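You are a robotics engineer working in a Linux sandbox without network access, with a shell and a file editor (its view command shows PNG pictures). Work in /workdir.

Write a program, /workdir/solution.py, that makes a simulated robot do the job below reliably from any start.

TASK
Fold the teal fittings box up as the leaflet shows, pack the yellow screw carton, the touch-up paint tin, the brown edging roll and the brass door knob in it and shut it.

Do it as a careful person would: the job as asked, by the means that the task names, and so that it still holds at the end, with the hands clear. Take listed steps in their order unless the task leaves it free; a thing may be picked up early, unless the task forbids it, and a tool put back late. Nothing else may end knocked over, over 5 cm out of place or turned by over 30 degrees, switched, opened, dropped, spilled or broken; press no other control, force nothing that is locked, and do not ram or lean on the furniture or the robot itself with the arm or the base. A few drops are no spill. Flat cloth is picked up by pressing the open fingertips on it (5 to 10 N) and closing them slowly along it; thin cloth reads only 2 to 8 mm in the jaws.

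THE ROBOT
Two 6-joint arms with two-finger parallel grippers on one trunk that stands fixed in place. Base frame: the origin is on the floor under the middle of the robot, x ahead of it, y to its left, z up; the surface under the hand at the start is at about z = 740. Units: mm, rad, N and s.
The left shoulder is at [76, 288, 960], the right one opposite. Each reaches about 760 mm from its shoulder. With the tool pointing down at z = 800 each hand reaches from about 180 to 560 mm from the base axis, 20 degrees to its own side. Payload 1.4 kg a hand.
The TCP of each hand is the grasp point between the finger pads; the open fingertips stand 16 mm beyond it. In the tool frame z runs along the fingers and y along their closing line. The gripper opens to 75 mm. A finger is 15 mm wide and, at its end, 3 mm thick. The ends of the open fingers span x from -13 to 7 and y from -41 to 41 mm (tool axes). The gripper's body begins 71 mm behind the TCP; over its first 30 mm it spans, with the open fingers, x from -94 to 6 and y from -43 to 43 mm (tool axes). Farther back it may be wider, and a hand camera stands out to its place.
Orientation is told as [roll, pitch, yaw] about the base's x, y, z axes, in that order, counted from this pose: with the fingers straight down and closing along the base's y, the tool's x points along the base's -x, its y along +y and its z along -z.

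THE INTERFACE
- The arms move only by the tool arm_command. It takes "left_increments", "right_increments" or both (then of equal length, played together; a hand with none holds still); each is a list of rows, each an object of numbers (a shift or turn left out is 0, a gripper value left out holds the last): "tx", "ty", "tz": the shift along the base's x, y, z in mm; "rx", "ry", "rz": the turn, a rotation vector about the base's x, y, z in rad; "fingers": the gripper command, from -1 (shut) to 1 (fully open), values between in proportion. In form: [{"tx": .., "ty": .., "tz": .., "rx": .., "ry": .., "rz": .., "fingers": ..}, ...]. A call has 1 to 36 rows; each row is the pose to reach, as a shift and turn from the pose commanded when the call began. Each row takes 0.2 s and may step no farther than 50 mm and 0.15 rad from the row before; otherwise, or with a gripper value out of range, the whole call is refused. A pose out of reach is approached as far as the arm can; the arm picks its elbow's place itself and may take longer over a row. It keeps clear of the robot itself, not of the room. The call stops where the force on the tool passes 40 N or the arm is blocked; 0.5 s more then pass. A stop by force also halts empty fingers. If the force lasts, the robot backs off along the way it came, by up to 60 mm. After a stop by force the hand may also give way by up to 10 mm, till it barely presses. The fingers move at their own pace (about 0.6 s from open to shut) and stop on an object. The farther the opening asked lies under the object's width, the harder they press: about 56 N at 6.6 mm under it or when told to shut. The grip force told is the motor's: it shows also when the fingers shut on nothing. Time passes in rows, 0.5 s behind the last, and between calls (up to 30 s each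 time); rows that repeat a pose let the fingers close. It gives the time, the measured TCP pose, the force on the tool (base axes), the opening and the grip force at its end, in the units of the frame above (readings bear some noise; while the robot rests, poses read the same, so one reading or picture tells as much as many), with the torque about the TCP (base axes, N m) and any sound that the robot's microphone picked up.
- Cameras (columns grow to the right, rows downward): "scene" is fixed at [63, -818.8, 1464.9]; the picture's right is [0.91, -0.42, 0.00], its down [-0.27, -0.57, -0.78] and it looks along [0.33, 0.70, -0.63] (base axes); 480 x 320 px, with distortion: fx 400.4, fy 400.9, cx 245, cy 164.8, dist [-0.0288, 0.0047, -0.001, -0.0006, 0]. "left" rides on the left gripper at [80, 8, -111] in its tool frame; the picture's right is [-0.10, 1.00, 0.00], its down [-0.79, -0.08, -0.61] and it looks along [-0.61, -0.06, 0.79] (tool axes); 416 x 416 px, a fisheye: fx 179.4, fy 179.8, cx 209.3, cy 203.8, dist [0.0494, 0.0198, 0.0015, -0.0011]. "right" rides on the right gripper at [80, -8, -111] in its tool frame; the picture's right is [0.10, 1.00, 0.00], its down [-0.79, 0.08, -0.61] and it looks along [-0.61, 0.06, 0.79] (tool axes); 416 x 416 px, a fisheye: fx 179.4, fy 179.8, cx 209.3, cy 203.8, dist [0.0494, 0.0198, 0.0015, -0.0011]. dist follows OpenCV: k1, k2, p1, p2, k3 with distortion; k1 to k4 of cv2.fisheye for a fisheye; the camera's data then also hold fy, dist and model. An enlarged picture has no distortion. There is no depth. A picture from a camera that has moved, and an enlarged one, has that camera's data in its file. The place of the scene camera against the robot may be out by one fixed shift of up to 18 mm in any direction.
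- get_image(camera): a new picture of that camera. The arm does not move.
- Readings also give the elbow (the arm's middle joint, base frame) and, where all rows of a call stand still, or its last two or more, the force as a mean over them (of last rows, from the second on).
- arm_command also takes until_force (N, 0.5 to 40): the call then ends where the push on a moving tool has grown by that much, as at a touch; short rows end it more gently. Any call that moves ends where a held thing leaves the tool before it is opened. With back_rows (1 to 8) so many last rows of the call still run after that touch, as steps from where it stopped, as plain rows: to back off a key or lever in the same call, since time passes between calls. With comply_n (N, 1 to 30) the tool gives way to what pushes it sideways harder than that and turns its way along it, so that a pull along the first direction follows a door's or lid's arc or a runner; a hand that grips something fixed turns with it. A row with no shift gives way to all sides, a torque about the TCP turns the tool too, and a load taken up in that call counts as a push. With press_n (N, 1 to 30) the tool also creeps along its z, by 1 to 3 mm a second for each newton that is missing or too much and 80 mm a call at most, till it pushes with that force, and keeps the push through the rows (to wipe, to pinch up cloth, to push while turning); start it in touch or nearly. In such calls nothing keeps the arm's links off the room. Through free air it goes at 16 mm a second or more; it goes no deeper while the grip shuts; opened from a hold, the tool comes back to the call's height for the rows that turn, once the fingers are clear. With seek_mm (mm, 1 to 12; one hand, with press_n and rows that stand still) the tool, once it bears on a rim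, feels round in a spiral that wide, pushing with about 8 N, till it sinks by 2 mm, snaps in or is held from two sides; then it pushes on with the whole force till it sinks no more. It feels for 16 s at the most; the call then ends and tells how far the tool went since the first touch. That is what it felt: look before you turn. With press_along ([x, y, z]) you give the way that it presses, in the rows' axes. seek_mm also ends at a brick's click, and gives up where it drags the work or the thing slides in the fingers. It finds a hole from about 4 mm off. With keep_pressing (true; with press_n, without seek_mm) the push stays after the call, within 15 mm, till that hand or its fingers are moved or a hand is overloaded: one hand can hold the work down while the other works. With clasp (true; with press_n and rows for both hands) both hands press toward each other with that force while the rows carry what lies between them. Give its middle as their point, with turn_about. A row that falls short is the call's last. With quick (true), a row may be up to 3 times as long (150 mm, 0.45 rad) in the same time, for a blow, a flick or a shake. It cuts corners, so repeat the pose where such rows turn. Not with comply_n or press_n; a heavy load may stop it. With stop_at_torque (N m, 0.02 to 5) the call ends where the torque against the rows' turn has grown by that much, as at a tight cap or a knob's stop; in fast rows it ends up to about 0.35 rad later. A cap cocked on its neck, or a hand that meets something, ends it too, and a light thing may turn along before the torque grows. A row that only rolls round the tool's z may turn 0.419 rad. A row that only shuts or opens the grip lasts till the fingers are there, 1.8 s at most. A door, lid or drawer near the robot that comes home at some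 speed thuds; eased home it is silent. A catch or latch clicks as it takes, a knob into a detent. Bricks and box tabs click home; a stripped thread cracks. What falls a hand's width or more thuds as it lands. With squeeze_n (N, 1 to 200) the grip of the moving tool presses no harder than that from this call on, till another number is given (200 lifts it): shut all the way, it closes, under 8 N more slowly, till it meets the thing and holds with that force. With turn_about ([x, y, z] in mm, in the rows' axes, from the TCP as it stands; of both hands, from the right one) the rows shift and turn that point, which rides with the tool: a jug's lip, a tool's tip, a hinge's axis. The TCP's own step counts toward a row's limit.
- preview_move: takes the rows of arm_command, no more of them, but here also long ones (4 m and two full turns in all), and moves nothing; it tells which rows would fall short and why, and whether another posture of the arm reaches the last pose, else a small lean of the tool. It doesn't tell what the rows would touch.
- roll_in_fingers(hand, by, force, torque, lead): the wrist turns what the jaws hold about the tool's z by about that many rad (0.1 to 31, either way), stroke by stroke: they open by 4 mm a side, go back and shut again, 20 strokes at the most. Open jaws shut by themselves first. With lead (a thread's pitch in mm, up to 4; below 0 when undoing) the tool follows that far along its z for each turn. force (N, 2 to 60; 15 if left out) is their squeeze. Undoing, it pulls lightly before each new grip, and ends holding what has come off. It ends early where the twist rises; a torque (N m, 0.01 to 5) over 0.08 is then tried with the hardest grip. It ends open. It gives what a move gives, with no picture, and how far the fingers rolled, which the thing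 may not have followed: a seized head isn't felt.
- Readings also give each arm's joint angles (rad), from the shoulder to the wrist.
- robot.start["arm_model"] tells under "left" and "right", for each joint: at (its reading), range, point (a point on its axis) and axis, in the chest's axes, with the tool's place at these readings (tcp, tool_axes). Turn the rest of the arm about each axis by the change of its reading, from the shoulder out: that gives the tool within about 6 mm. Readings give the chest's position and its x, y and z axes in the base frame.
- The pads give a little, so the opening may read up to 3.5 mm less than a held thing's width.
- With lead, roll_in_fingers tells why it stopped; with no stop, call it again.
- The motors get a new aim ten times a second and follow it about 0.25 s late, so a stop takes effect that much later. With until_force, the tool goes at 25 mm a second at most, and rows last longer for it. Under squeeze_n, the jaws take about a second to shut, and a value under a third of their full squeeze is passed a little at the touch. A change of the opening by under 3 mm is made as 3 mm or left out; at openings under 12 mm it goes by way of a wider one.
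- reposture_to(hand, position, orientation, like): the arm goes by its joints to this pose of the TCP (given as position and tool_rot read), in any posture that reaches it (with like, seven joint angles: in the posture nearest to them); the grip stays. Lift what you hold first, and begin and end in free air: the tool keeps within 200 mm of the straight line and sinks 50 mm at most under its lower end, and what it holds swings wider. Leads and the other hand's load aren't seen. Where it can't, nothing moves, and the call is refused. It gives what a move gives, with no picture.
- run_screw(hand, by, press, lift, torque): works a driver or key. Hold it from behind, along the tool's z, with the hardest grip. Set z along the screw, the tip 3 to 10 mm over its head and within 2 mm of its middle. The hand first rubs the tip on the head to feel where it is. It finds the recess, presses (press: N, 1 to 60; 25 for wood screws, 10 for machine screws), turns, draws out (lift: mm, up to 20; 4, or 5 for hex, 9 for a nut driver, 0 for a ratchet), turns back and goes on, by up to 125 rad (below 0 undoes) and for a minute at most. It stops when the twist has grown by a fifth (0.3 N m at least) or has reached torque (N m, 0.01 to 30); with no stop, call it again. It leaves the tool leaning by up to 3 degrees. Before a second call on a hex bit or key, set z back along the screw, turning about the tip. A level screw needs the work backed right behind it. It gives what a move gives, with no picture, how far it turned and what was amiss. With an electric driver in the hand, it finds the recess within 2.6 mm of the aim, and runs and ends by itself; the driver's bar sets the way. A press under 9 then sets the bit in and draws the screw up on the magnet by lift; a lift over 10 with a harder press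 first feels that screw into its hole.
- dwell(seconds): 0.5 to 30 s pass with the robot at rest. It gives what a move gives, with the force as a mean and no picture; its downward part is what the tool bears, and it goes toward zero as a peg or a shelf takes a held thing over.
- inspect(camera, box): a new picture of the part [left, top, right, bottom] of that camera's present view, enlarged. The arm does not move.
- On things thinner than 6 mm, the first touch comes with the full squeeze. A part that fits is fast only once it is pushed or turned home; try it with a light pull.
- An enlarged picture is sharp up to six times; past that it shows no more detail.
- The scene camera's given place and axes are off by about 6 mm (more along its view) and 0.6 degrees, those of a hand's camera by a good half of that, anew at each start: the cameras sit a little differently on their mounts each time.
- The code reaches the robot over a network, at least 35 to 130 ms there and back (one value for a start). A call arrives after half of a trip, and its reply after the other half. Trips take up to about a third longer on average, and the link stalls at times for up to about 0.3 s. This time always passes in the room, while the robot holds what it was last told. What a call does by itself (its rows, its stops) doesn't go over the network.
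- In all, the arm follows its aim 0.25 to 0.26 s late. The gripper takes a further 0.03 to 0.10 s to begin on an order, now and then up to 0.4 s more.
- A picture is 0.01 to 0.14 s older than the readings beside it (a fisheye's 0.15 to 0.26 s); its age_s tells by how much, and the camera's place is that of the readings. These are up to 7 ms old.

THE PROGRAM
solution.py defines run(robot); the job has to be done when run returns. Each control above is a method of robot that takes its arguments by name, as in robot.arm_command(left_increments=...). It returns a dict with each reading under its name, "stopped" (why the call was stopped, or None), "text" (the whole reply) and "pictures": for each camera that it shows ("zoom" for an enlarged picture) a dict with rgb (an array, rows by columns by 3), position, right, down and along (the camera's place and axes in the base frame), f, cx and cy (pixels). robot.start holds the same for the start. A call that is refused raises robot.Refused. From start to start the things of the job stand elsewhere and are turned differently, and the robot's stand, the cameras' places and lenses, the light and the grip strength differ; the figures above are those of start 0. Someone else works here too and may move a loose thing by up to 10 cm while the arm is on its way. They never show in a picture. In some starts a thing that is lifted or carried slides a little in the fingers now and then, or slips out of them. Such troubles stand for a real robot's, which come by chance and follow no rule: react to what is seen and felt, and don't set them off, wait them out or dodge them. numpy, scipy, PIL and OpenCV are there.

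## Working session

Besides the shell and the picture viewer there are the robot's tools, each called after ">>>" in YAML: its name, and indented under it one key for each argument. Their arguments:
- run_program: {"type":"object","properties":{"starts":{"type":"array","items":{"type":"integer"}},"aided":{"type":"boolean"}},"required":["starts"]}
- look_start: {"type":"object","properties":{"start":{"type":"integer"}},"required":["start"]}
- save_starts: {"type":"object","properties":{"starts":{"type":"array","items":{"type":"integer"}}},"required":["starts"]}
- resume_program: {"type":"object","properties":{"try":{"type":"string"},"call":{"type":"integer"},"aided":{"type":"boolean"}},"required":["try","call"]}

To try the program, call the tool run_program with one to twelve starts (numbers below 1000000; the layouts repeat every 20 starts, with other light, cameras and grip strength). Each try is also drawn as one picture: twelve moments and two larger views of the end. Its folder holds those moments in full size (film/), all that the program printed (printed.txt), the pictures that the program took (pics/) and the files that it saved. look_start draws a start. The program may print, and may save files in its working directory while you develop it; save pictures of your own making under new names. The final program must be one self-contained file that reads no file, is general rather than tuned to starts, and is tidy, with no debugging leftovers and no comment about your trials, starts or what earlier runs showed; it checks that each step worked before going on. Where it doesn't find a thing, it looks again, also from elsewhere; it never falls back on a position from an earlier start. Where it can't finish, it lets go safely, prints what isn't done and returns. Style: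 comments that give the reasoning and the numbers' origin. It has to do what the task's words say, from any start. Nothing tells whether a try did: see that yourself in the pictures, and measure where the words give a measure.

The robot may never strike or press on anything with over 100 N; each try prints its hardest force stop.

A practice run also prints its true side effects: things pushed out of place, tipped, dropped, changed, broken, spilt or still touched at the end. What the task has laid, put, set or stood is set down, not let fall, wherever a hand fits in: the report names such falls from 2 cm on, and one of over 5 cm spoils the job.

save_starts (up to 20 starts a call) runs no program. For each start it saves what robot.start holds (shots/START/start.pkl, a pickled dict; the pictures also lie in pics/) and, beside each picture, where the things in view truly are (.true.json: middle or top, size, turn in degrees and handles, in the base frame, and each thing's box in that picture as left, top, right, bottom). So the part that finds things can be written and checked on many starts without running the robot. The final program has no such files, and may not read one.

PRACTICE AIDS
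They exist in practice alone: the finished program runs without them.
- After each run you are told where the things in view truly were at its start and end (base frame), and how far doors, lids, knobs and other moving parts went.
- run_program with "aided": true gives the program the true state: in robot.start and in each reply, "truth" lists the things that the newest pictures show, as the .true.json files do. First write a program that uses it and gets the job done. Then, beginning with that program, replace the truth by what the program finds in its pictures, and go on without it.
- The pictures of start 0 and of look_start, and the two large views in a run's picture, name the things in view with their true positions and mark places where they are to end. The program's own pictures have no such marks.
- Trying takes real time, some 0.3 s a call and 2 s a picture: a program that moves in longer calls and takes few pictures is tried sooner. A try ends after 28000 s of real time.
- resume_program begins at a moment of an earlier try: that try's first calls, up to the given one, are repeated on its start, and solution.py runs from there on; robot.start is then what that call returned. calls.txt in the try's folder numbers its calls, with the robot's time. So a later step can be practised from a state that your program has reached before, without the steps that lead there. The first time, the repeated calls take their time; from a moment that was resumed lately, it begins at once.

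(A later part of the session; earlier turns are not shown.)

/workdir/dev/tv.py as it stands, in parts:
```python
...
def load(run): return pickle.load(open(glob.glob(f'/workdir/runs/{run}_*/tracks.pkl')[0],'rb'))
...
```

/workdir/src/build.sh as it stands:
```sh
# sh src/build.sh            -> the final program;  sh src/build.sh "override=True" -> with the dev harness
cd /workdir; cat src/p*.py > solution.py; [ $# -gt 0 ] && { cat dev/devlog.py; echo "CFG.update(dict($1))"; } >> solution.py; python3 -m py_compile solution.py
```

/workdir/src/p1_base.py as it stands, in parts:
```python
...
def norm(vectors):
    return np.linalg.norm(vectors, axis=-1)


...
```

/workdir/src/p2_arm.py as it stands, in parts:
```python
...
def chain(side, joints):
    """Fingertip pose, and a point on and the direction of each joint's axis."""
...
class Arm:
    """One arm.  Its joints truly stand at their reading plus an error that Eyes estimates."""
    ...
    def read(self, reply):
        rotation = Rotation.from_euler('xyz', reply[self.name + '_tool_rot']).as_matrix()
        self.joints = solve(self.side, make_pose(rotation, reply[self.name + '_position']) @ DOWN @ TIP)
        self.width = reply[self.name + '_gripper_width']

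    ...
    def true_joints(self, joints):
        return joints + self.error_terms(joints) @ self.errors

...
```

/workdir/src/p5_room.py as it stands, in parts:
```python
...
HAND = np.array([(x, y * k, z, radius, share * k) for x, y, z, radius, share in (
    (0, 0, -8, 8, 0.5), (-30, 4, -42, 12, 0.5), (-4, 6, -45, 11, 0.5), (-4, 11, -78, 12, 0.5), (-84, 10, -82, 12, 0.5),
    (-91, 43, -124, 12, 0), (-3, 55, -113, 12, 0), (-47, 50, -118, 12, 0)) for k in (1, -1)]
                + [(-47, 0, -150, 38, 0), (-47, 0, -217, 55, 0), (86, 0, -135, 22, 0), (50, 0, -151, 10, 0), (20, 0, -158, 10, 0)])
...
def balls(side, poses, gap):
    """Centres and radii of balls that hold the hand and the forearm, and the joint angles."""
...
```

```bash
cd /workdir && sed -n 330,630p src/p8_job.py
```

```text
                self.move(left, self.way(WALL_PRESS, None, pressing(newtons)), hold=2)
                self.move(right, Way(pinch, gap), hold=2)
        self.move(right, [Way(pinch, 30), Way(pinch), Way(raised(pinch, 70))], squeeze=200)
        self.lift_off(left)
        self.locked = self.motion.clicks > clicks
        if self.locked:
            # A push right over the inner wall takes it all the way down.
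            self.press(left, shift(3, 0, -2) @ WALL_PRESS, 20)
            self.lift_off(left)
            self.loose = NONE_LOOSE
            for part, angle in LOCKED.items():
                self.eyes.expect(part, angle, 0.3)
            self.eyes.rigid.update(LOCKED)
        self.look()

    def form_front(self):
        if self.total(FRONT) < 110 and apply(panel_frame('inner wall', self.box.angles), [-178.7, 0, 0])[2] < 42:
            self.curl_front()
        else:
            self.lock_front()

    def working_on_back(self, lid_angles):
        self.loose = Loose(BACK, list(itertools.product(range(0, 91, 9), lid_angles)))

    def raise_back(self):
        self.bring(CLOSING_PLACE, [back_options(self.box.angles)], holder=RIGHT)
        holder = self.hold_side(RIGHT)
        arm, choice = self.best(back_options(self.box.angles), holder.aim())
        entry = face_grip('left wing', self.box.angles, self.box.angles['left wing'], 20, *choice)
        self.hover(arm, backed(entry, 40), 30)
        self.move(arm, self.way(entry), step=12)
        self.working_on_back((0, 10, 20, 30))
        self.crease(arm, lambda total: back_grip(self.box.angles, total, *choice), self.total(BACK), BACK_LIFT, 35, HOLD_SECONDS)
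        for part in BACK:
            self.eyes.expect(part, 16, 5)
        self.look()

    def swing_lid(self):
        """One hand pushes the lid.  The other first keeps the box from sliding, then tucks the flap in past the wall."""
        left, right = self.arms[LEFT], self.arms[RIGHT]
        if self.wing_caught:
            for side in BOTH:
                self.hold_side(side)
            self.wing_caught = False
        if self.total(BACK) < 120:
            self.bring(CLOSING_PLACE, shutting_needs(self.box.angles))
        self.rest(left)
        self.hover(right, shift(-15, 0, 30) @ BACKSTOP, 0)
        self.move(right, self.ways([shift(-10, 0, 0) @ BACKSTOP, BACKSTOP]), step=10)
        start, angles = self.total(BACK), self.box.angles
        self.hover(left, shift(15, 0, 15 * (start > 110)) @ lid_push(start, angles), 0)

        def lid(total, push=NO_PUSH):
            return self.way(lid_push(max(total, start), angles), None, push)

        self.working_on_back(range(0, 91, 10))
        forward = -2 * (angles['lid'] > BENT_FROM), 0, 0        # what the short lever takes
        self.move(left, [lid(total, forward) for total in sweep(start, 144, 6) if total >= start] + [lid(150)], step=15)
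        if norm(left.lag()) > 16:
            self.move(left, [lid(total) for total in sweep(150, 60, 6)], step=15)
            self.wing_caught = True
            raise Trouble('a wing is caught on the side')
        if start < 150:
            for part, angle in zip(BACK, (89, 58)):
                self.eyes.expect(part, angle, 4)
        self.move(right, self.ways([shift(-15, 0, 0) @ BACKSTOP, flap_push(-110, 85)]), step=15, hold=1)
        self.tuck_flap(lid)

    def tuck_flap(self, lid):
        """Push the flap in while it is still above the wall, and bring it down inside with the lid."""
        left, right = self.arms[LEFT], self.arms[RIGHT]
        self.glance(right)
        # Too hard a push would slide the box, so it gets deeper only if the flap has landed on the wall.
        for u in (-56, -51, -46):
            self.motion.move({left: lid(159), right: self.way(flap_push(-92, 76))}, step=12)
            for arm in (left, right):
                self.motion.settle(arm)
            self.move(right, self.way(flap_push(u, 76)), step=6)
            self.motion.move({left: lid(171), right: self.way(flap_push(u - 4, 62))}, step=3)
            if left.lag()[2] < 6:
                return self.move(right, self.ways([flap_push(-90, 70), flap_push(-110, 110)]), step=15)
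        raise Trouble('the flap is caught on the wall')

    def shut(self):
        left, right = self.arms[LEFT], self.arms[RIGHT]
        if self.total(BACK) < TUCKED_FROM:
            self.swing_lid()
        else:
            self.hover(left, raised(LID_PRESS, 35), 0)
            self.working_on_back(range(0, 91, 10))
        self.move(left, [self.way(LID_PRESS), self.way(LID_PRESS, None, pressing(6))], step=5)
        # Only friction holds the lid: it follows a finger that leaves fast, and stays under one that leaves slowly.
        self.move(left, [self.way(LID_PRESS, None, pressing(newtons)) for newtons in range(5, -1, -1)], hold=2)
        self.move(left, Way(raised(left.aim(), 16)), step=1.5)
        self.lift_off(left)
        for part in BACK:
            self.eyes.expect(part, 90, 2)
        for arm in (right, left):
            self.rest(arm)
        self.look()

    # ------------------------------------------------------------ the things

    def spot_things(self, views):
        """Look all over the table for the things whose place isn't known."""
        points = ground(MAP_X, MAP_Y, 0)
        allowed = (self.room.distance(points) > 15) & (self.room.inside_edge(points) > 0)
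        if self.locked:
            card = np.ones(allowed.shape, np.uint8)
            card[cell_of(self.box.points())] = 0
            allowed &= CELL * distance_transform_edt(card) > 12
        for name, thing in THINGS.items():
            if name not in self.room.things and name not in self.packed:
                place = spot(thing, views, allowed & (self.room.distance(points, self.room.things) > 6))
                if place is not None:
                    self.room.things[name] = place

    def slot_place(self, name):
        return np.array([*apply(self.box.pose, [*THINGS[name].slot, 0])[:2], self.box.place[2] + 90])

    def is_inside(self, place):
        return self.locked and (abs(apply(np.linalg.inv(self.box.pose), [*place[:2], TABLE])[:2]) < INSIDE).all()

    def sighting(self, name, view, near):
        """How clearly the thing shows near a place (1 is just enough), and where."""
        thing = THINGS[name]
        mark, floor = (thing.boxed, CARD) if self.is_inside(near) else (thing.near, 0)
        place, contrast = pinpoint(mark, view, near, floor)
        place[2] = near[2] + (place[2] - near[2] + 90) % 180 - 90
        return contrast / mark.least, place

    def locate(self, name, arm, near):
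        """Make sure by a picture from this hand that the thing is near a place."""
        view = self.picture(arm)
        self.eyes.admit([view])
        clearness, place = self.sighting(name, view, near)
        self.room.things.pop(name, None)
        if clearness < 1:
            raise Trouble('it is not where it should be')
        self.room.things[name] = place
        return place

    def find_thing(self, name):
        """Look into the box and over the table, with one hand and then with the other as well."""
        views = []
        for arm in sorted(self.arms.values(), key=lambda arm: -arm.side * THINGS[name].slot[1]):
            self.rest(self.other(arm))
            if self.locked:
                self.travel(arm, self.view_pose(arm, apply(self.box.pose, [0, 0, 20])), 75)
                view = self.picture(arm)
                self.eyes.track([view], 5)
                for clearness, place in sorted((self.sighting(name, view, self.slot_place(other)) for other in THINGS),
                                               key=lambda found: -found[0]):
                    if clearness > 1 and self.is_inside(place) and all(
                            norm((place - self.slot_place(other))[:2]) > 30 for other in self.packed):
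                        self.room.things[name] = place
                        return
            views += self.tour(arm, HIGH_VIEWS)
            self.eyes.admit(views)
            self.spot_things(views)
            if name in self.room.things:
                return
        raise Trouble('it is not to be seen')

    def others(self, name):
        return [other for other in self.room.things if other != name]

    def pick_choices(self, name, packing):
        card = apply(np.linalg.inv(table_pose(*self.room.things[name])), self.box.points())
        return pick_options(THINGS[name], card, packing)

    def packing_grip(self, name):
        return self.choose(self.pick_choices(name, True), self.room.things[name], things=self.others(name))

    def pick(self, name, option):
        arm, (grip, width), expected = self.arms[option.side], option.choice, self.room.things[name]
        self.rest(self.other(arm))
        self.travel(arm, table_pose(*expected) @ raised(grip, 65), option.gap)
        place = self.locate(name, arm, expected)
        if norm((place - expected)[:2]) > 22:
            raise Trouble('it has been moved')
        pose = table_pose(*place) @ grip
        self.move(arm, Way(raised(pose, 32)))
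        self.motion.settle(arm)
        self.move(arm, Way(pose), step=12)
        self.move(arm, Way(pose, 0), hold=6, squeeze=THING_SQUEEZE)
        # A thing that has fallen on its side is narrower, and still fits under the lid.
        if not EMPTY_BELOW < arm.width < width + 4:
            raise Trouble(f'the fingers read {arm.width:.1f} mm, not its width')
        self.carried = arm, name, grip

    def put(self, pose, gap):
        """Set the carried thing down from right over its place, and take the hand away upward."""
        arm = self.carried[0]
        self.motion.settle(arm)
        self.move(arm, Way(pose), step=8, hold=1)
        if arm.width < EMPTY_BELOW:
            raise Trouble('it has slipped out of the fingers')
        self.carried = None
        self.move(arm, [Way(pose, gap), Way(pose), Way(pose), Way(raised(pose, 50)), Way(raised(pose, 70), 75)],
                  step=12, squeeze=200)

    def is_parked(self, name):
        if name not in self.room.things:
            return False
        return abs(self.room.things[name][1]) > 360 and self.packing_grip(name)[1] > COMFORT

    def parking_plan(self, name, option):
        """The score of the best parking spot for this grip, the grip and the spot."""
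        start, others = self.room.things[name], self.others(name)
        spots = ground(np.arange(340, 521, 20), np.arange(400, 521, 20) * option.side, 0).reshape(-1, 3)
        # The thing is set down with the fingers facing away from the arm's foot, as is easiest to take it again.
        facing = np.arctan2(-option.choice.pose[1, 0], -option.choice.pose[0, 0])
        turn = np.degrees(np.arctan2(spots[:, 1] - FOOT * option.side, spots[:, 0] - 60) - facing) - start[2]
        spots[:, 2] = start[2] + (turn + 180) % 360 - 180
        paths = np.linspace(start, spots, 7)
        margins = np.min([self.rate(option, paths.reshape(-1, 3)).reshape(7, -1).min(0),
                          self.rate(option, [start], others).repeat(len(spots)), self.room.inside_edge(spots) - 50,
                          self.room.distance(spots, others) - 65, self.room.bare[cell_of(spots)] - 25], 0)
        scores = np.minimum(margins, 15) - norm(spots[:, :2] - start[:2]) / 25
        return scores.max(), option, spots[scores.argmax()]

    def park(self, name):
        """The box needs the middle of the table, so the thing waits at the side; it is carried as low as it can be."""
        if name not in self.room.things:
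            return self.find_thing(name)
        start, others = self.room.things[name], self.others(name)
        choices = [option for option in self.pick_choices(name, False) if self.rate(option, [start], others)[0] > -20]
        if not choices:
            raise Trouble('it is out of reach')
        _, option, goal = max((self.parking_plan(name, option) for option in choices), key=lambda plan: plan[0])
        arm, grip = self.arms[option.side], option.choice.pose
        self.pick(name, option)
        path, card = np.linspace(self.room.things[name], goal, 12), self.box.points()
        crossed = card[norm(card[:, None, :2] - path[:, :2]).min(1) < 40, 2].max(initial=TABLE) - TABLE
        height = max(crossed + 9, 9 if self.room.distance(path[1:], others).min() > 45 else 42)
        self.move(arm, [Way(pose) for pose in raised(table_pose(*path.T) @ grip, height)], step=20)
        self.put(table_pose(*goal) @ grip, 75)
        self.locate(name, arm, goal)

    def pack(self, name):
        if name not in self.room.things:
            return self.find_thing(name)
        thing, (option, rating) = THINGS[name], self.packing_grip(name)
        place = self.room.things[name]
        # A thing that has fallen into the box is left there if it lies in its place or can't be got at.
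        if not self.is_inside(place) or (norm((place - self.slot_place(name))[:2]) > 10 and rating > -10):
            if rating < -10:
                return self.park(name)
            slots = slot_options(thing, self.box.angles, option.side)
            self.bring(CLOSING_PLACE, [slots])
            arm, slot = self.best(slots)
            self.pick(name, option)
            self.hover(arm, raised(slot, 62), None)
            self.put(self.box.pose @ slot, thing.width + 9)
            self.locate(name, arm, self.slot_place(name))
        del self.room.things[name]
        self.packed.append(name)

    # ------------------------------------------------------------ all of it

    def steps(self):
        """What is to be done, in order: its name, the test that it is done, a step toward it and how many steps it may take."""
        yield 'finding the box', lambda: self.room.charted, lambda: self.spot_things(self.survey()), 3
        for name in THINGS:
            yield f'moving the {name} aside', partial(self.is_parked, name), partial(self.park, name), 5
        # The first side has to be raised where the blank lies; from then on it is a handle.
        for part in sorted(SIDES, key=lambda part: -self.choose(prise_options(part, FLAT))[1]):
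            yield f'folding the {part} up', partial(self.is_folded, part), \
                partial(self.raise_panel, part, SIDES_PLACE, SIDES), 20
        for side in BOTH:
            for part in EARS[side]:
                yield f'folding the {part} in', partial(self.is_folded, part), partial(self.fold_ear, part, side), 5
        yield 'locking the front wall', lambda: self.locked, self.form_front, 8
        for part in LID_FLAPS:
            yield f'folding the {part} in', partial(self.is_folded, part), \
                partial(self.raise_panel, part, LID_PLACE, LID_FLAPS), 20
        yield 'raising the back wall', lambda: self.total(BACK) >= 13, self.raise_back, 4
        for name in THINGS:
            yield f'packing the {name}', lambda name=name: name in self.packed, partial(self.pack, name), 6
        yield 'shutting the lid', lambda: self.total(BACK) >= 176, self.shut, 6


def run(robot):
    job = Job(robot)
    steps = job.steps()
    try:
        for step in steps:
            job.until(*step)
        print('The box is folded, packed and shut.')
    except GiveUp as step:
        print('Not done:', ', '.join([str(step)] + [name for name, *_ in steps]))
    for _ in range(3):
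        try:
            return job.release_all()
        except Trouble as trouble:
            print(f'letting go: {trouble}')
```

```bash
cd /workdir && ls; ls runs 2>/dev/null | tail -5; ls -d */072_start134 */072_start139 072_start134 2>/dev/null; cat dev/devlog.py | head -150
```

```text
__pycache__
dev
pics
runs
shots
solution.py
src
start0
072_start134
072_start135
072_start136
072_start137
072_start139
runs/072_start134
runs/072_start139

# ======== dev harness (not part of the final program)
import pickle, sys, os, time, glob
np.set_printoptions(precision=1,suppress=True,linewidth=200,legacy='1.25')
CFG=dict(resume=None,override=False,stop=None,verbose=True,troubles=99)
N=[0]; SPENT={}; JL=[]; TRUTH={}; TRACKS=[]; CK={}; JOB=[]; PICS={}; LAST={}
SHORT={p:''.join(w[0] for w in p.split()) for p in CREASES}; SHORT.update({'lid':'lid','flap':'flap'})
def note_truth(r):
    for t in r.get('truth',[]):
        TRUTH[t['name'].replace('teal fittings box ','').replace('lid wing','wing').replace('lid flap','flap')]=(N[0],t)
def tang(p): return TRUTH[p][1]['now'] if p in TRUTH else np.nan
def tplace():
    if 'teal fittings box' not in TRUTH: return np.full(3,np.nan)
    b=TRUTH['teal fittings box'][1]; return np.array([*b['centre'][:2],(b['yaw']+270)%360-180])
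def say(*a):
    if CFG['verbose']: print(N[0],*a)
    with open('full.txt','a') as f: print(N[0],*a,file=f)
def quiet(*a):
    with open('full.txt','a') as f: print(N[0],*a,file=f)
def ints(x): return ','.join('%.0f'%v for v in x)
def caller():
    f=sys._getframe(2); names=[]
    while f:
        if f.f_code.co_name not in('call','send','move','_logged','<listcomp>','until','run','_until','_run','<genexpr>','_track','_picture'): names.append(f.f_code.co_name)
        if f.f_code.co_name=='run': break
        f=f.f_back
    return '<'.join(names[:3])
_call=Motion.call
def _logged(self,name,**kw):
    t0=time.time(); q0={s:a.joints for s,a in self.arms.items()}
    r=_call(self,name,**kw); N[0]+=1; SPENT[name]=SPENT.get(name,np.zeros(2))+[1,time.time()-t0]; LAST['t']=r.get('t',LAST.get('t'))
    for a in self.arms.values():
        if a.name+'_increments' in kw: JL.append((N[0],caller(),a.side,q0[a.side],a.joints,a.wanted,solve(a.side,a.command),a.sense.copy(),a.push.copy(),len(kw[a.name+'_increments'])))
    pass; note_truth(r); LAST['r']=r
    odd=[l for l in r['text'].split('\n') if l and not l.startswith(('stops so far','t:','left_','right_','chest','left joints','right joints'))]
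    if name=='arm_command' and JOB:
        j=JOB[0]; inv=np.linalg.inv(j.box.pose)
        for a in self.arms.values():
            if a.name+'_increments' in kw or r['stopped'] or norm(a.push)>1:
                quiet(caller(),a.name[0],ints(apply(inv,a.aim()[:3,3])),'lag',ints(inv[:3,:3]@a.lag()),'F',ints(inv[:3,:3]@r[a.name+'_contact_force']),'w%.1f'%a.width,
                      ' '.join(f'{SHORT[p]}{tang(p)}' for p in (j.loose.creases if j.loose else ()) if TRUTH.get(p,(0,))[0]==N[0]))
        if odd: say('!!',caller(),[o[:70] for o in odd]); quiet(odd)
    return r
Motion.call=_logged
_vinit=View.__init__
def _view(self,picture,gains,arm=None):
    _vinit(self,picture,gains,arm); self.n=N[0]
    PICS[N[0]]=(dict(picture),gains,arm and (arm.side,arm.joints.copy(),arm.sense.copy()),{k:v[1] for k,v in TRUTH.items()})
View.__init__=_view
_agr=Eyes.agrees
def _agrees(self,views):
    LAST['tally']=sum(v.outline_tally(self.box) for v in views); LAST['box']=self.box; return _agr(self,views) or CFG['override']
Eyes.agrees=_agrees
_track0=Eyes.track
def _track(self,views,slack,loose=NONE_LOOSE):
    rec=dict(n=N[0],state=self.state.copy(),cov=self.covariance.copy(),views=[v.n for v in views],slack=slack,loose=loose and (loose.creases,np.array(loose.choices)),
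             truth={p:tang(p) for p in CREASES},tplace=tplace(),who=caller()); before=self.box.place
    ok=_track0(self,views,slack,loose); rec['after']=self.state.copy(); TRACKS.append(rec)
    tally=LAST['tally']; B=LAST['box']; A=B.angles
    bad=[p for p in CREASES if abs(A[p]-tang(p))>(6 if p not in FRONT+BACK else 12) and TRUTH[p][0]>=views[0].n]
    show=[p for p in CREASES if p in bad or (loose and p in loose.creases)]
    (say if bad or not ok else quiet)('see',rec['who'],'OK' if ok else 'NO',ints(tally),'at',ints(B.place),'by',ints(B.place-before),'err',ints(B.place-tplace()),
        *[f'{SHORT[p]} {A[p]:.0f}/{tang(p)}'+'*'*(p in bad) for p in show])
    if CFG['override']:
        for p in bad: self.expect(p,tang(p),2)
        return True
    return ok
Eyes.track=_track
def dump(j):
    plain=lambda o,skip=():{k:v for k,v in vars(o).items() if k not in skip}
    return pickle.dumps(dict(arms={s:plain(a) for s,a in j.arms.items()},clicks=j.motion.clicks,state=j.eyes.state,cov=j.eyes.covariance,room=plain(j.room,("arms",)),
        job=plain(j,('motion','arms','eyes','room','scene','loose','carried')),loose=j.loose and tuple(j.loose),scene=PICS[0],truth=TRUTH))
def restore(j,blob):
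    d=pickle.loads(blob)
    for s,a in j.arms.items(): vars(a).update(d['arms'][s])
    j.motion.clicks=d['clicks']; j.eyes.state,j.eyes.covariance=d['state'],d['cov']; j.eyes.publish(); vars(j.room).update(d['room']); vars(j).update(d['job'])
    j.loose=Loose(*d['loose']) if d['loose'] else NONE_LOOSE; TRUTH.update(d['truth']); j.room.arms=j.arms; j.room.barred=[]
    if j.locked:
        for p,a in LOCKED.items(): j.eyes.expect(p,a,0.3)
        j.eyes.rigid.update(LOCKED)
    j.eyes.rigid-={p for p in LID_FLAPS if j.box.angles[p]>4}
class Halt(BaseException): pass
_until0=Job.until
def _until(self,what,done,step,tries):
    if LAST.get('skip'):
        if what!=LAST['skip']: return
        LAST['skip']=None
    if CFG['stop'] and CFG['stop'] in what: CK[N[0]]=(what,dump(self)); raise Halt
    def stepped():
        CK[N[0]]=(what,dump(self)); quiet('--',what,LAST.get('t'))
        try: step()
        except Trouble as t:
            say('TROUBLE',what,t); CFG['troubles']-=1
            if CFG['troubles']<=0: raise Halt
            raise
    _until0(self,what,done,stepped,tries)
Job.until=_until
_jinit=Job.__init__
def _init(self,robot):
    note_truth(robot.start)
    if CFG['resume']:
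        run,call=CFG['resume']; what,blob=pickle.load(open(glob.glob(f'/workdir/runs/{run}_*/ck.pkl' if len(run)==3 else f'/workdir/runs/{run}/ck.pkl')[0],'rb'))[call]
        robot.start.setdefault('pictures',{}); robot.start['pictures']={'scene':pickle.loads(blob)['scene'][0]}
        _jinit(self,robot); restore(self,blob); N[0]=call; LAST['skip']=what
    else: _jinit(self,robot)
    JOB.append(self)
Job.__init__=_init
_pin0=pinpoint
def pinpoint(mark,view,near,floor=0):
    p,c=_pin0(mark,view,near,floor)
    if caller().split('<')[0]!='spot': quiet('pinpoint',caller(),ints(p),'off',ints((p-near)[:2]),'%.2f'%c)
    return p,c
_run=run
def run(robot):
    t0=time.time()
    try: _run(robot)
    except Halt: print('halted')
    finally:
        print('calls',N[0],'real',round(time.time()-t0),'sim',LAST['t'],{k[:5]:ints(v) for k,v in SPENT.items()},'truth',' '.join(f'{SHORT[p]}{tang(p)}' for p in CREASES) if TRUTH else '')
        pickle.dump(CK,open('ck.pkl','wb')); pickle.dump(JL,open('jl.pkl','wb')); pickle.dump((TRACKS,PICS),open('tracks.pkl','wb'))
```

```bash
cd /workdir && for r in 134 139; do echo == $r; grep -n -i "reach" runs/072_start$r/full.txt | cut -c1-700 | head -12; done; cat dev/load.py; cat dev/xrun.sh; head -c 1500 dev/xb.py
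```

```text
== 134
189:227 !! crease<fold_ear<stepped ['left hand out of reach, approached as far as the arm can: row 10 (row ']
190:227 ['left hand out of reach, approached as far as the arm can: row 10 (row 10: the arm would meet the other arm; short by 2.0 mm and 0.07 rad)']
191:227 TROUBLE folding the left front ear in a pose was out of reach
193:228 !! release_all<recover ['left hand out of reach, approached as far as the arm can: row 2 (row 2']
194:228 ['left hand out of reach, approached as far as the arm can: row 2 (row 2: the arm would meet the other arm; short by 5.0 mm and 0.0 rad)']
196:229 !! release_all<recover ['left hand out of reach, approached as far as the arm can: row 1 (row 1']
197:229 ['left hand out of reach, approached as far as the arm can: row 1 (row 1: the arm would meet the other arm; short by 8.0 mm and 0.017 rad)']
199:230 !! release_all<recover ['left hand out of reach, approached as far as the arm can: row 1 (row 1']
200:230 ['left hand out of reach, approached as far as the arm can: row 1 (row 1: the arm would meet the other arm; short by 9.0 mm and 0.017 rad)']
202:231 !! release_all<recover ['left hand out of reach, approached as far as the arm can: row 1 (row 1']
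203:231 ['left hand out of reach, approached as far as the arm can: row 1 (row 1: the arm would meet the other arm; short by 8.0 mm and 0.017 rad)']
205:232 !! release_all ['left hand out of reach, approached as far as the arm can: row 1 (row 1']
== 139
220:258 !! crease<fold_ear<stepped ['right hand out of reach, approached as far as the arm can: row 19 (row']
221:258 ['right hand out of reach, approached as far as the arm can: row 19 (row 19: the arm would meet the other arm; short by 2.0 mm and 0.052 rad)']
222:258 TROUBLE folding the right back ear in a pose was out of reach
224:259 !! release_all<recover ['left hand out of reach, approached as far as the arm can: row 1 (row 1']
225:259 ['left hand out of reach, approached as far as the arm can: row 1 (row 1: the arm would meet the other arm; short by 6.0 mm and 0.017 rad)']
227:260 !! release_all<recover ['left hand out of reach, approached as far as the arm can: row 1 (row 1']
228:260 ['left hand out of reach, approached as far as the arm can: row 1 (row 1: the arm would meet the other arm; short by 6.0 mm and 0.017 rad)']
230:261 !! release_all<recover ['left hand out of reach, approached as far as the arm can: row 1 (row 1']
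231:261 ['left hand out of reach, approached as far as the arm can: row 1 (row 1: the arm would meet the other arm; short by 9.0 mm and 0.017 rad)']
233:262 !! release_all<recover ['left hand out of reach, approached as far as the arm can: row 1 (row 1']
234:262 ['left hand out of reach, approached as far as the arm can: row 1 (row 1: the arm would meet the other arm; short by 6.0 mm and 0.017 rad)']
236:263 !! release_all ['left hand out of reach, approached as far as the arm can: row 1 (row 1']
import glob,pickle,json,sys,os,time
for _f in sorted(glob.glob('/workdir/src/p*.py')): exec(compile(open(_f).read(),_f,'exec'))
np.set_printoptions(precision=1,suppress=True,linewidth=200)
cd /workdir; sh src/build.sh "override=False,resume=$2,troubles=1,verbose=False"; cat dev/$1.py >> solution.py; echo "XP=$3" >> solution.py

def _prise(self, part, arm, flip, tilt):
    for level,sq,tl,N1,rolls,turn,yaw in XP:
        def pose(roll, gap=75): 
            inner_finger = shift(0, PANELS[part].length - 68, CARD / 2 + 4 * sind(tl))
            return PANELS[part].hinge @ inner_finger @ rot(0, roll) @ shift(0, gap / 2, 0) @ rot(2, flip*yaw) @ across_crease(flip, tl)
        def rep(tag):
            M=np.linalg.inv(self.box.pose@PANELS[part].hinge)@arm.tip(); y=M[:3,1]*np.sign(M[1,1])
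            print('  ',tag,'w%.1f roll%.1f z%.1f out%.1f'%(arm.width,np.degrees(np.arcsin(y[2])),M[2,3]+1.5,M[1,3]+arm.width/2-48),'ang',tang(part),'grip',LAST['r'][arm.name+'_gripper_force'])
        print(level,sq,tl,N1,rolls,turn,yaw)
        self.hover(arm, raised(pose(level), 45), 75)
        self.move(arm, self.way(raised(pose(level), 12)))
        self.motion.settle(arm)
        self.move(arm, [self.way(pose(level)), self.way(pose(level), None, pressing(13))], step=6); rep('down')
        self.move(arm, self.way(pose(level, 68), 0, pressing(N1)), hold=5, squeeze=sq); rep('shut')
        for roll in rolls:
            self.move(arm, self.way(pose(roll, arm.width - 1), None, pressing(N1)), turn=turn); rep(roll)
            if arm.width<52: break
        eased = raised(arm.tip(), 6)
        self.move(arm, [Way(eased, 75), Way(eased), self.way(raised(pose(0), 60))], squeeze=200)
        print('   set',tang(part))
        if tang(part)>2: raise Halt
    raise Halt
Job.prise=_prise
```

```bash
cd /workdir && cat > dev/aa.py <<'E'
exec(open('/workdir/dev/load.py').read())
for run,n in (('072_start134',227),('072_start139',258)):
    JL=pickle.load(open(f'/workdir/runs/{run}/jl.pkl','rb'))
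    CK=pickle.load(open(f'/workdir/runs/{run}/ck.pkl','rb'))
    k=max(c for c in CK if c<=n); d=pickle.loads(CK[k][1])
    q={}
    for N,who,side,q0,q1,w,c,s,p,rows in JL:
        if N<=n: q[side]=(q1,w,c)
    for label,i in (('read',0),('cmd',2)):
        B={s:balls(s,chain(s,q[s][i])[0],3) for s in q}
        D=norm(B[1][0][:,None]-B[-1][0][None])-B[1][1][:,None]-B[-1][1][None]
        a,b=np.unravel_index(D.argmin(),D.shape)
        print(run,label,'gap',D.min().round(1),a,b,B[1][0][a],B[1][1][a],B[-1][0][b],B[-1][1][b])
    B={}
    for s in q:
        A=Arm(s); vars(A).update(d['arms'][s]); B[s]=balls(s,chain(s,A.true_joints(q[s][0]))[0],3); print('  err',A.errors[:6]*1000)
    D=norm(B[1][0][:,None]-B[-1][0][None])-B[1][1][:,None]-B[-1][1][None]
    print('  true gap',D.min().round(1),np.unravel_index(D.argmin(),D.shape))
print(HAND)
E
python3 dev/aa.py; sed -n 175,190p runs/072_start134/full.txt | cut -c1-200; sed -n 208,221p runs/072_start139/full.txt | cut -c1-200; grep -rn "preview_move" dev/*.py | head
```

```text
072_start134 read gap 25.7 21 21 [ 341.3   31.  1024.9] 60.0 [ 449.1  -66.2 1012.7] 60.0
072_start134 cmd gap 28.2 11 14 [484.5  72.9 903.1] 12.0 [487.4  21.1 897.2] 12.0
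  err [-32.2   9.8 -14.3  45.6  37.4  68.5]
  err [-21.3   1.4   3.8  -0.8  12.9  -5.4]
  true gap 39.5 (np.int64(21), np.int64(21))
072_start139 read gap 10.7 11 11 [433.3  89.  901.1] 12.0 [449.3  58.6 906.4] 12.0
072_start139 cmd gap 33.6 13 11 [352.5  75.3 871.6] 12.0 [352.1  28.2 904.8] 12.0
  err [-46.5  -2.5   2.   18.9  15.7 -40.2]
  err [-32.3 -13.9   9.7 -70.8  -1.7 -13.5]
  true gap 21.8 (np.int64(15), np.int64(10))
[[   0.     0.    -8.     8.     0.5]
 [   0.     0.    -8.     8.    -0.5]
 [ -30.     4.   -42.    12.     0.5]
 [ -30.    -4.   -42.    12.    -0.5]
 [  -4.     6.   -45.    11.     0.5]
 [  -4.    -6.   -45.    11.    -0.5]
 [  -4.    11.   -78.    12.     0.5]
 [  -4.   -11.   -78.    12.    -0.5]
 [ -84.    10.   -82.    12.     0.5]
 [ -84.   -10.   -82.    12.    -0.5]
 [ -91.    43.  -124.    12.     0. ]
 [ -91.   -43.  -124.    12.     0. ]
 [  -3.    55.  -113.    12.     0. ]
 [  -3.   -55.  -113.    12.     0. ]
 [ -47.    50.  -118.    12.     0. ]
 [ -47.   -50.  -118.    12.     0. ]
 [ -47.     0.  -150.    38.     0. ]
 [ -47.     0.  -217.    55.     0. ]
 [  86.     0.  -135.    22.     0. ]
 [  50.     0.  -151.    10.     0. ]
 [  20.     0.  -158.    10.     0. ]]
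212 crease<fold<raise_panel r -0,-75,16 lag 8,4,16 F -2,-1,5 w2.3 rs139.9
214 crease<fold<raise_panel r 0,-97,28 lag 2,1,8 F -7,1,2 w2.0 rs86.0
215 let_go<crease<fold r -32,-99,79 lag -0,1,2 F 8,0,-2 w75.1 rs84.1
218 see look<raise_panel<stepped OK 444,5 at 472,53,36 by 0,1,1 err -2,-8,-1 rs 86/84.1
218 -- folding the left front ear in 373.8
219 travel<travel<hover r -19,-99,60 lag -1,1,-3 F -0,0,1 w40.0 
220 see glance<hover<take_hold OK 130,3 at 470,55,36 by -1,2,-0 err -4,-6,-1
221 take_hold<hold_side<fold_ear r -0,-98,27 lag -1,1,-1 F -8,0,2 w40.0 
222 grip_card<take_hold<hold_side r -0,-98,27 lag -0,0,-1 F -5,-1,1 w2.0 
223 travel<travel<hover l -111,103,65 lag -1,1,-3 F 1,2,1 w43.8 
224 see glance<hover<fold_ear OK 119,0 at 470,56,36 by -0,1,-0 err -3,-7,-1
225 fold_ear<stepped l -111,99,27 lag -1,0,-1 F 0,3,1 w43.8 
226 grip_card<crease<fold_ear l -111,98,27 lag -1,-1,-2 F -1,2,1 w2.0 lfe-0.1
227 crease<fold_ear<stepped l -42,77,28 lag -58,-7,-1 F -2,6,1 w2.0 lfe47.8
227 !! crease<fold_ear<stepped ['left hand out of reach, approached as far as the arm can: row 10 (row ']
227 ['left hand out of reach, approached as far as the arm can: row 10 (row 10: the arm would meet the other arm; short by 2.0 mm and 0.07 rad)']
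245 fold_ear<stepped r -111,-99,27 lag -0,-1,-1 F 2,0,1 w43.8 
246 grip_card<crease<fold_ear r -106,-80,28 lag 0,-2,-1 F -2,-4,1 w2.2 rfe30.4
247 crease<fold_ear<stepped r -42,-77,29 lag -3,-0,-2 F 0,-1,1 w2.0 rfe144.6
249 crease<fold_ear<stepped r -75,-61,30 lag -0,0,-0 F 1,1,-4 w2.0 rfe87.6
250 let_go<crease<fold_ear r -74,-86,84 lag -2,-1,2 F 0,2,-2 w75.0 rfe86.1
253 see look<fold_ear<stepped OK 422,21 at 372,14,-3 by 0,-2,-0 err 5,-10,-3 rfe 85/86.1
253 -- folding the right back ear in 475.4
254 travel<travel<hover r 111,-103,65 lag 1,2,1 F -1,-0,1 w44.0 
255 see glance<hover<fold_ear OK 82,0 at 373,16,-3 by 1,2,-0 err 6,-8,-3
256 fold_ear<stepped r 111,-100,27 lag -1,0,1 F -3,-2,2 w44.0 
257 grip_card<crease<fold_ear r 111,-99,27 lag -1,-0,0 F -1,-1,1 w2.0 rbe-0.3
258 crease<fold_ear<stepped r 41,-77,29 lag 24,17,3 F 6,5,-1 w2.0 rbe101.5
258 !! crease<fold_ear<stepped ['right hand out of reach, approached as far as the arm can: row 19 (row']
258 ['right hand out of reach, approached as far as the arm can: row 19 (row 19: the arm would meet the other arm; short by 2.0 mm and 0.052 rad)']
dev/e7.py:10:        t=g.r.preview_move(left_increments=[row('left',p) for p in P],right_increments=[row('right',pr) for p in P])['text']; g.n+=1
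dev/probe1.py:18:        try: t=robot.preview_move(left_increments=rows)['text']
```

```bash
cd /workdir && sed -n 191,215p runs/072_start134/full.txt | grep -v '!!' | cut -c1-160; sed -n 222,245p runs/072_start139/full.txt | grep -v '!!'| cut -c1-160; sed -n 225,232p runs/072_start134/calls.txt | cut -c1-300; cat dev/probe1.py | head -40; cat src/build.sh
```

```text
227 TROUBLE folding the left front ear in a pose was out of reach
228 release_all<recover l -100,72,66 lag -0,-1,-39 F -1,0,-1 w22.0 lfe38.0
228 ['left hand out of reach, approached as far as the arm can: row 2 (row 2: the arm would meet the other arm; short by 5.0 mm and 0.0 rad)']
229 release_all<recover l -100,74,66 lag -0,-2,-39 F -1,0,-1 w22.0 lfe38.0
229 ['left hand out of reach, approached as far as the arm can: row 1 (row 1: the arm would meet the other arm; short by 8.0 mm and 0.017 rad)']
230 release_all<recover l -100,71,66 lag 0,0,-39 F -1,2,-1 w22.0 lfe38.0
230 ['left hand out of reach, approached as far as the arm can: row 1 (row 1: the arm would meet the other arm; short by 9.0 mm and 0.017 rad)']
231 release_all<recover l -99,74,66 lag -0,-2,-39 F -1,1,-0 w22.0 lfe38.0
231 ['left hand out of reach, approached as far as the arm can: row 1 (row 1: the arm would meet the other arm; short by 8.0 mm and 0.017 rad)']
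232 release_all l -99,74,66 lag -0,-2,-39 F -0,2,-0 w22.0 lfe38.0
232 ['left hand out of reach, approached as far as the arm can: row 1 (row 1: the arm would meet the other arm; short by 8.0 mm and 0.017 rad)']
233 release_all l -99,74,66 lag -0,-2,-39 F -1,1,-1 w22.0 lfe38.0
233 ['left hand out of reach, approached as far as the arm can: row 1 (row 1: the arm would meet the other arm; short by 9.0 mm and 0.017 rad)']
234 release_all l -99,74,66 lag -0,-2,-39 F -1,2,-0 w22.0 lfe38.0
234 ['left hand out of reach, approached as far as the arm can: row 1 (row 1: the arm would meet the other arm; short by 8.0 mm and 0.017 rad)']
258 TROUBLE folding the right back ear in a pose was out of reach
259 release_all<recover l -14,97,64 lag 13,-2,-39 F -1,1,0 w2.2 rbe101.6
259 ['left hand out of reach, approached as far as the arm can: row 1 (row 1: the arm would meet the other arm; short by 6.0 mm and 0.017 rad)']
260 release_all<recover l -0,95,66 lag -1,0,-42 F -1,0,1 w2.2 rbe101.7
260 ['left hand out of reach, approached as far as the arm can: row 1 (row 1: the arm would meet the other arm; short by 6.0 mm and 0.017 rad)']
261 release_all<recover l -12,97,64 lag 12,-2,-39 F -1,1,-0 w2.2 rbe101.7
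261 ['left hand out of reach, approached as far as the arm can: row 1 (row 1: the arm would meet the other arm; short by 9.0 mm and 0.017 rad)']
262 release_all<recover l -11,97,64 lag 11,-2,-39 F -2,1,1 w2.2 rbe101.7
262 ['left hand out of reach, approached as far as the arm can: row 1 (row 1: the arm would meet the other arm; short by 6.0 mm and 0.017 rad)']
263 release_all l -11,97,64 lag 11,-2,-39 F -1,1,1 w2.2 rbe101.7
263 ['left hand out of reach, approached as far as the arm can: row 1 (row 1: the arm would meet the other arm; short by 5.0 mm and 0.017 rad)']
264 release_all l -11,97,64 lag 11,-2,-39 F -3,0,1 w2.2 rbe101.7
264 ['left hand out of reach, approached as far as the arm can: row 1 (row 1: the arm would meet the other arm; short by 6.0 mm and 0.017 rad)']
265 release_all l -11,97,64 lag 11,-2,-39 F -1,1,-0 w2.2 rbe101.7
265 ['left hand out of reach, approached as far as the arm can: row 1 (row 1: the arm would meet the other arm; short by 5.0 mm and 0.017 rad)']
225 387.1 s arm_command
226 388.7 s arm_command
227 391.3 s arm_command
228 392.8 s arm_command
229 393.6 s arm_command
230 394.4 s arm_command
231 395.1 s arm_command
232 395.9 s arm_command
import pickle,re
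def run(robot):
    M=Motion(robot); out=[]
    for a in M.arms.values(): M.get_in_step(a)
    M.move({M.arms[RIGHT]:Way(mirrored(RIGHT,*REST))}); M.move({M.arms[LEFT]:Way(mirrored(LEFT,400,200,900,0,0,0))}); a=M.arms[LEFT]; M.get_in_step(a)
    rng=np.random.default_rng(1); n=0
    while n<700:
        y=rng.uniform(-250,330); z=rng.choice([745,750,770,800,840,880]); head=rng.uniform(-180,120); tilt=rng.uniform(-20,45); roll=rng.uniform(-35,35)*rng.integers(2)
        R=pointing(head,tilt,roll)
        P=np.array([shift(x,y,z)@R for x in np.linspace(400,130,28)])
        q=solve(LEFT,P); ok=np.minimum(q-JOINT_LOW,JOINT_HIGH-q).min(1)>0.03
        if not ok[0]: continue
        k=np.argmin(ok) if not ok.all() else len(ok); P=P[:k]
        c,r,_=balls(LEFT,P[-1],75)
        if (np.maximum(c[:,0]-160,c[:,2]-880)-r).min()>25: continue
        q0=solve(LEFT,a.command); mid=chain(LEFT,np.linspace(q0,q[0],5)[1:-1])[0]
        P=np.concatenate([mid,P]); rows=[dict(zip(('tx','ty','tz','rx','ry','rz'),np.concatenate(difference(a.command@TCP,p@TCP)).tolist())) for p in P]
        try: t=robot.preview_move(left_increments=rows)['text']
        except robot.Refused as e: t='refused '+str(e)
        out.append((P,t)); n+=1
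        if n<4: print(t)
    pickle.dump(out,open('probe.pkl','wb'))
# sh src/build.sh            -> the final program;  sh src/build.sh "override=True" -> with the dev harness
cd /workdir; cat src/p*.py > solution.py; [ $# -gt 0 ] && { cat dev/devlog.py; echo "CFG.update(dict($1))"; } >> solution.py; python3 -m py_compile solution.py
```

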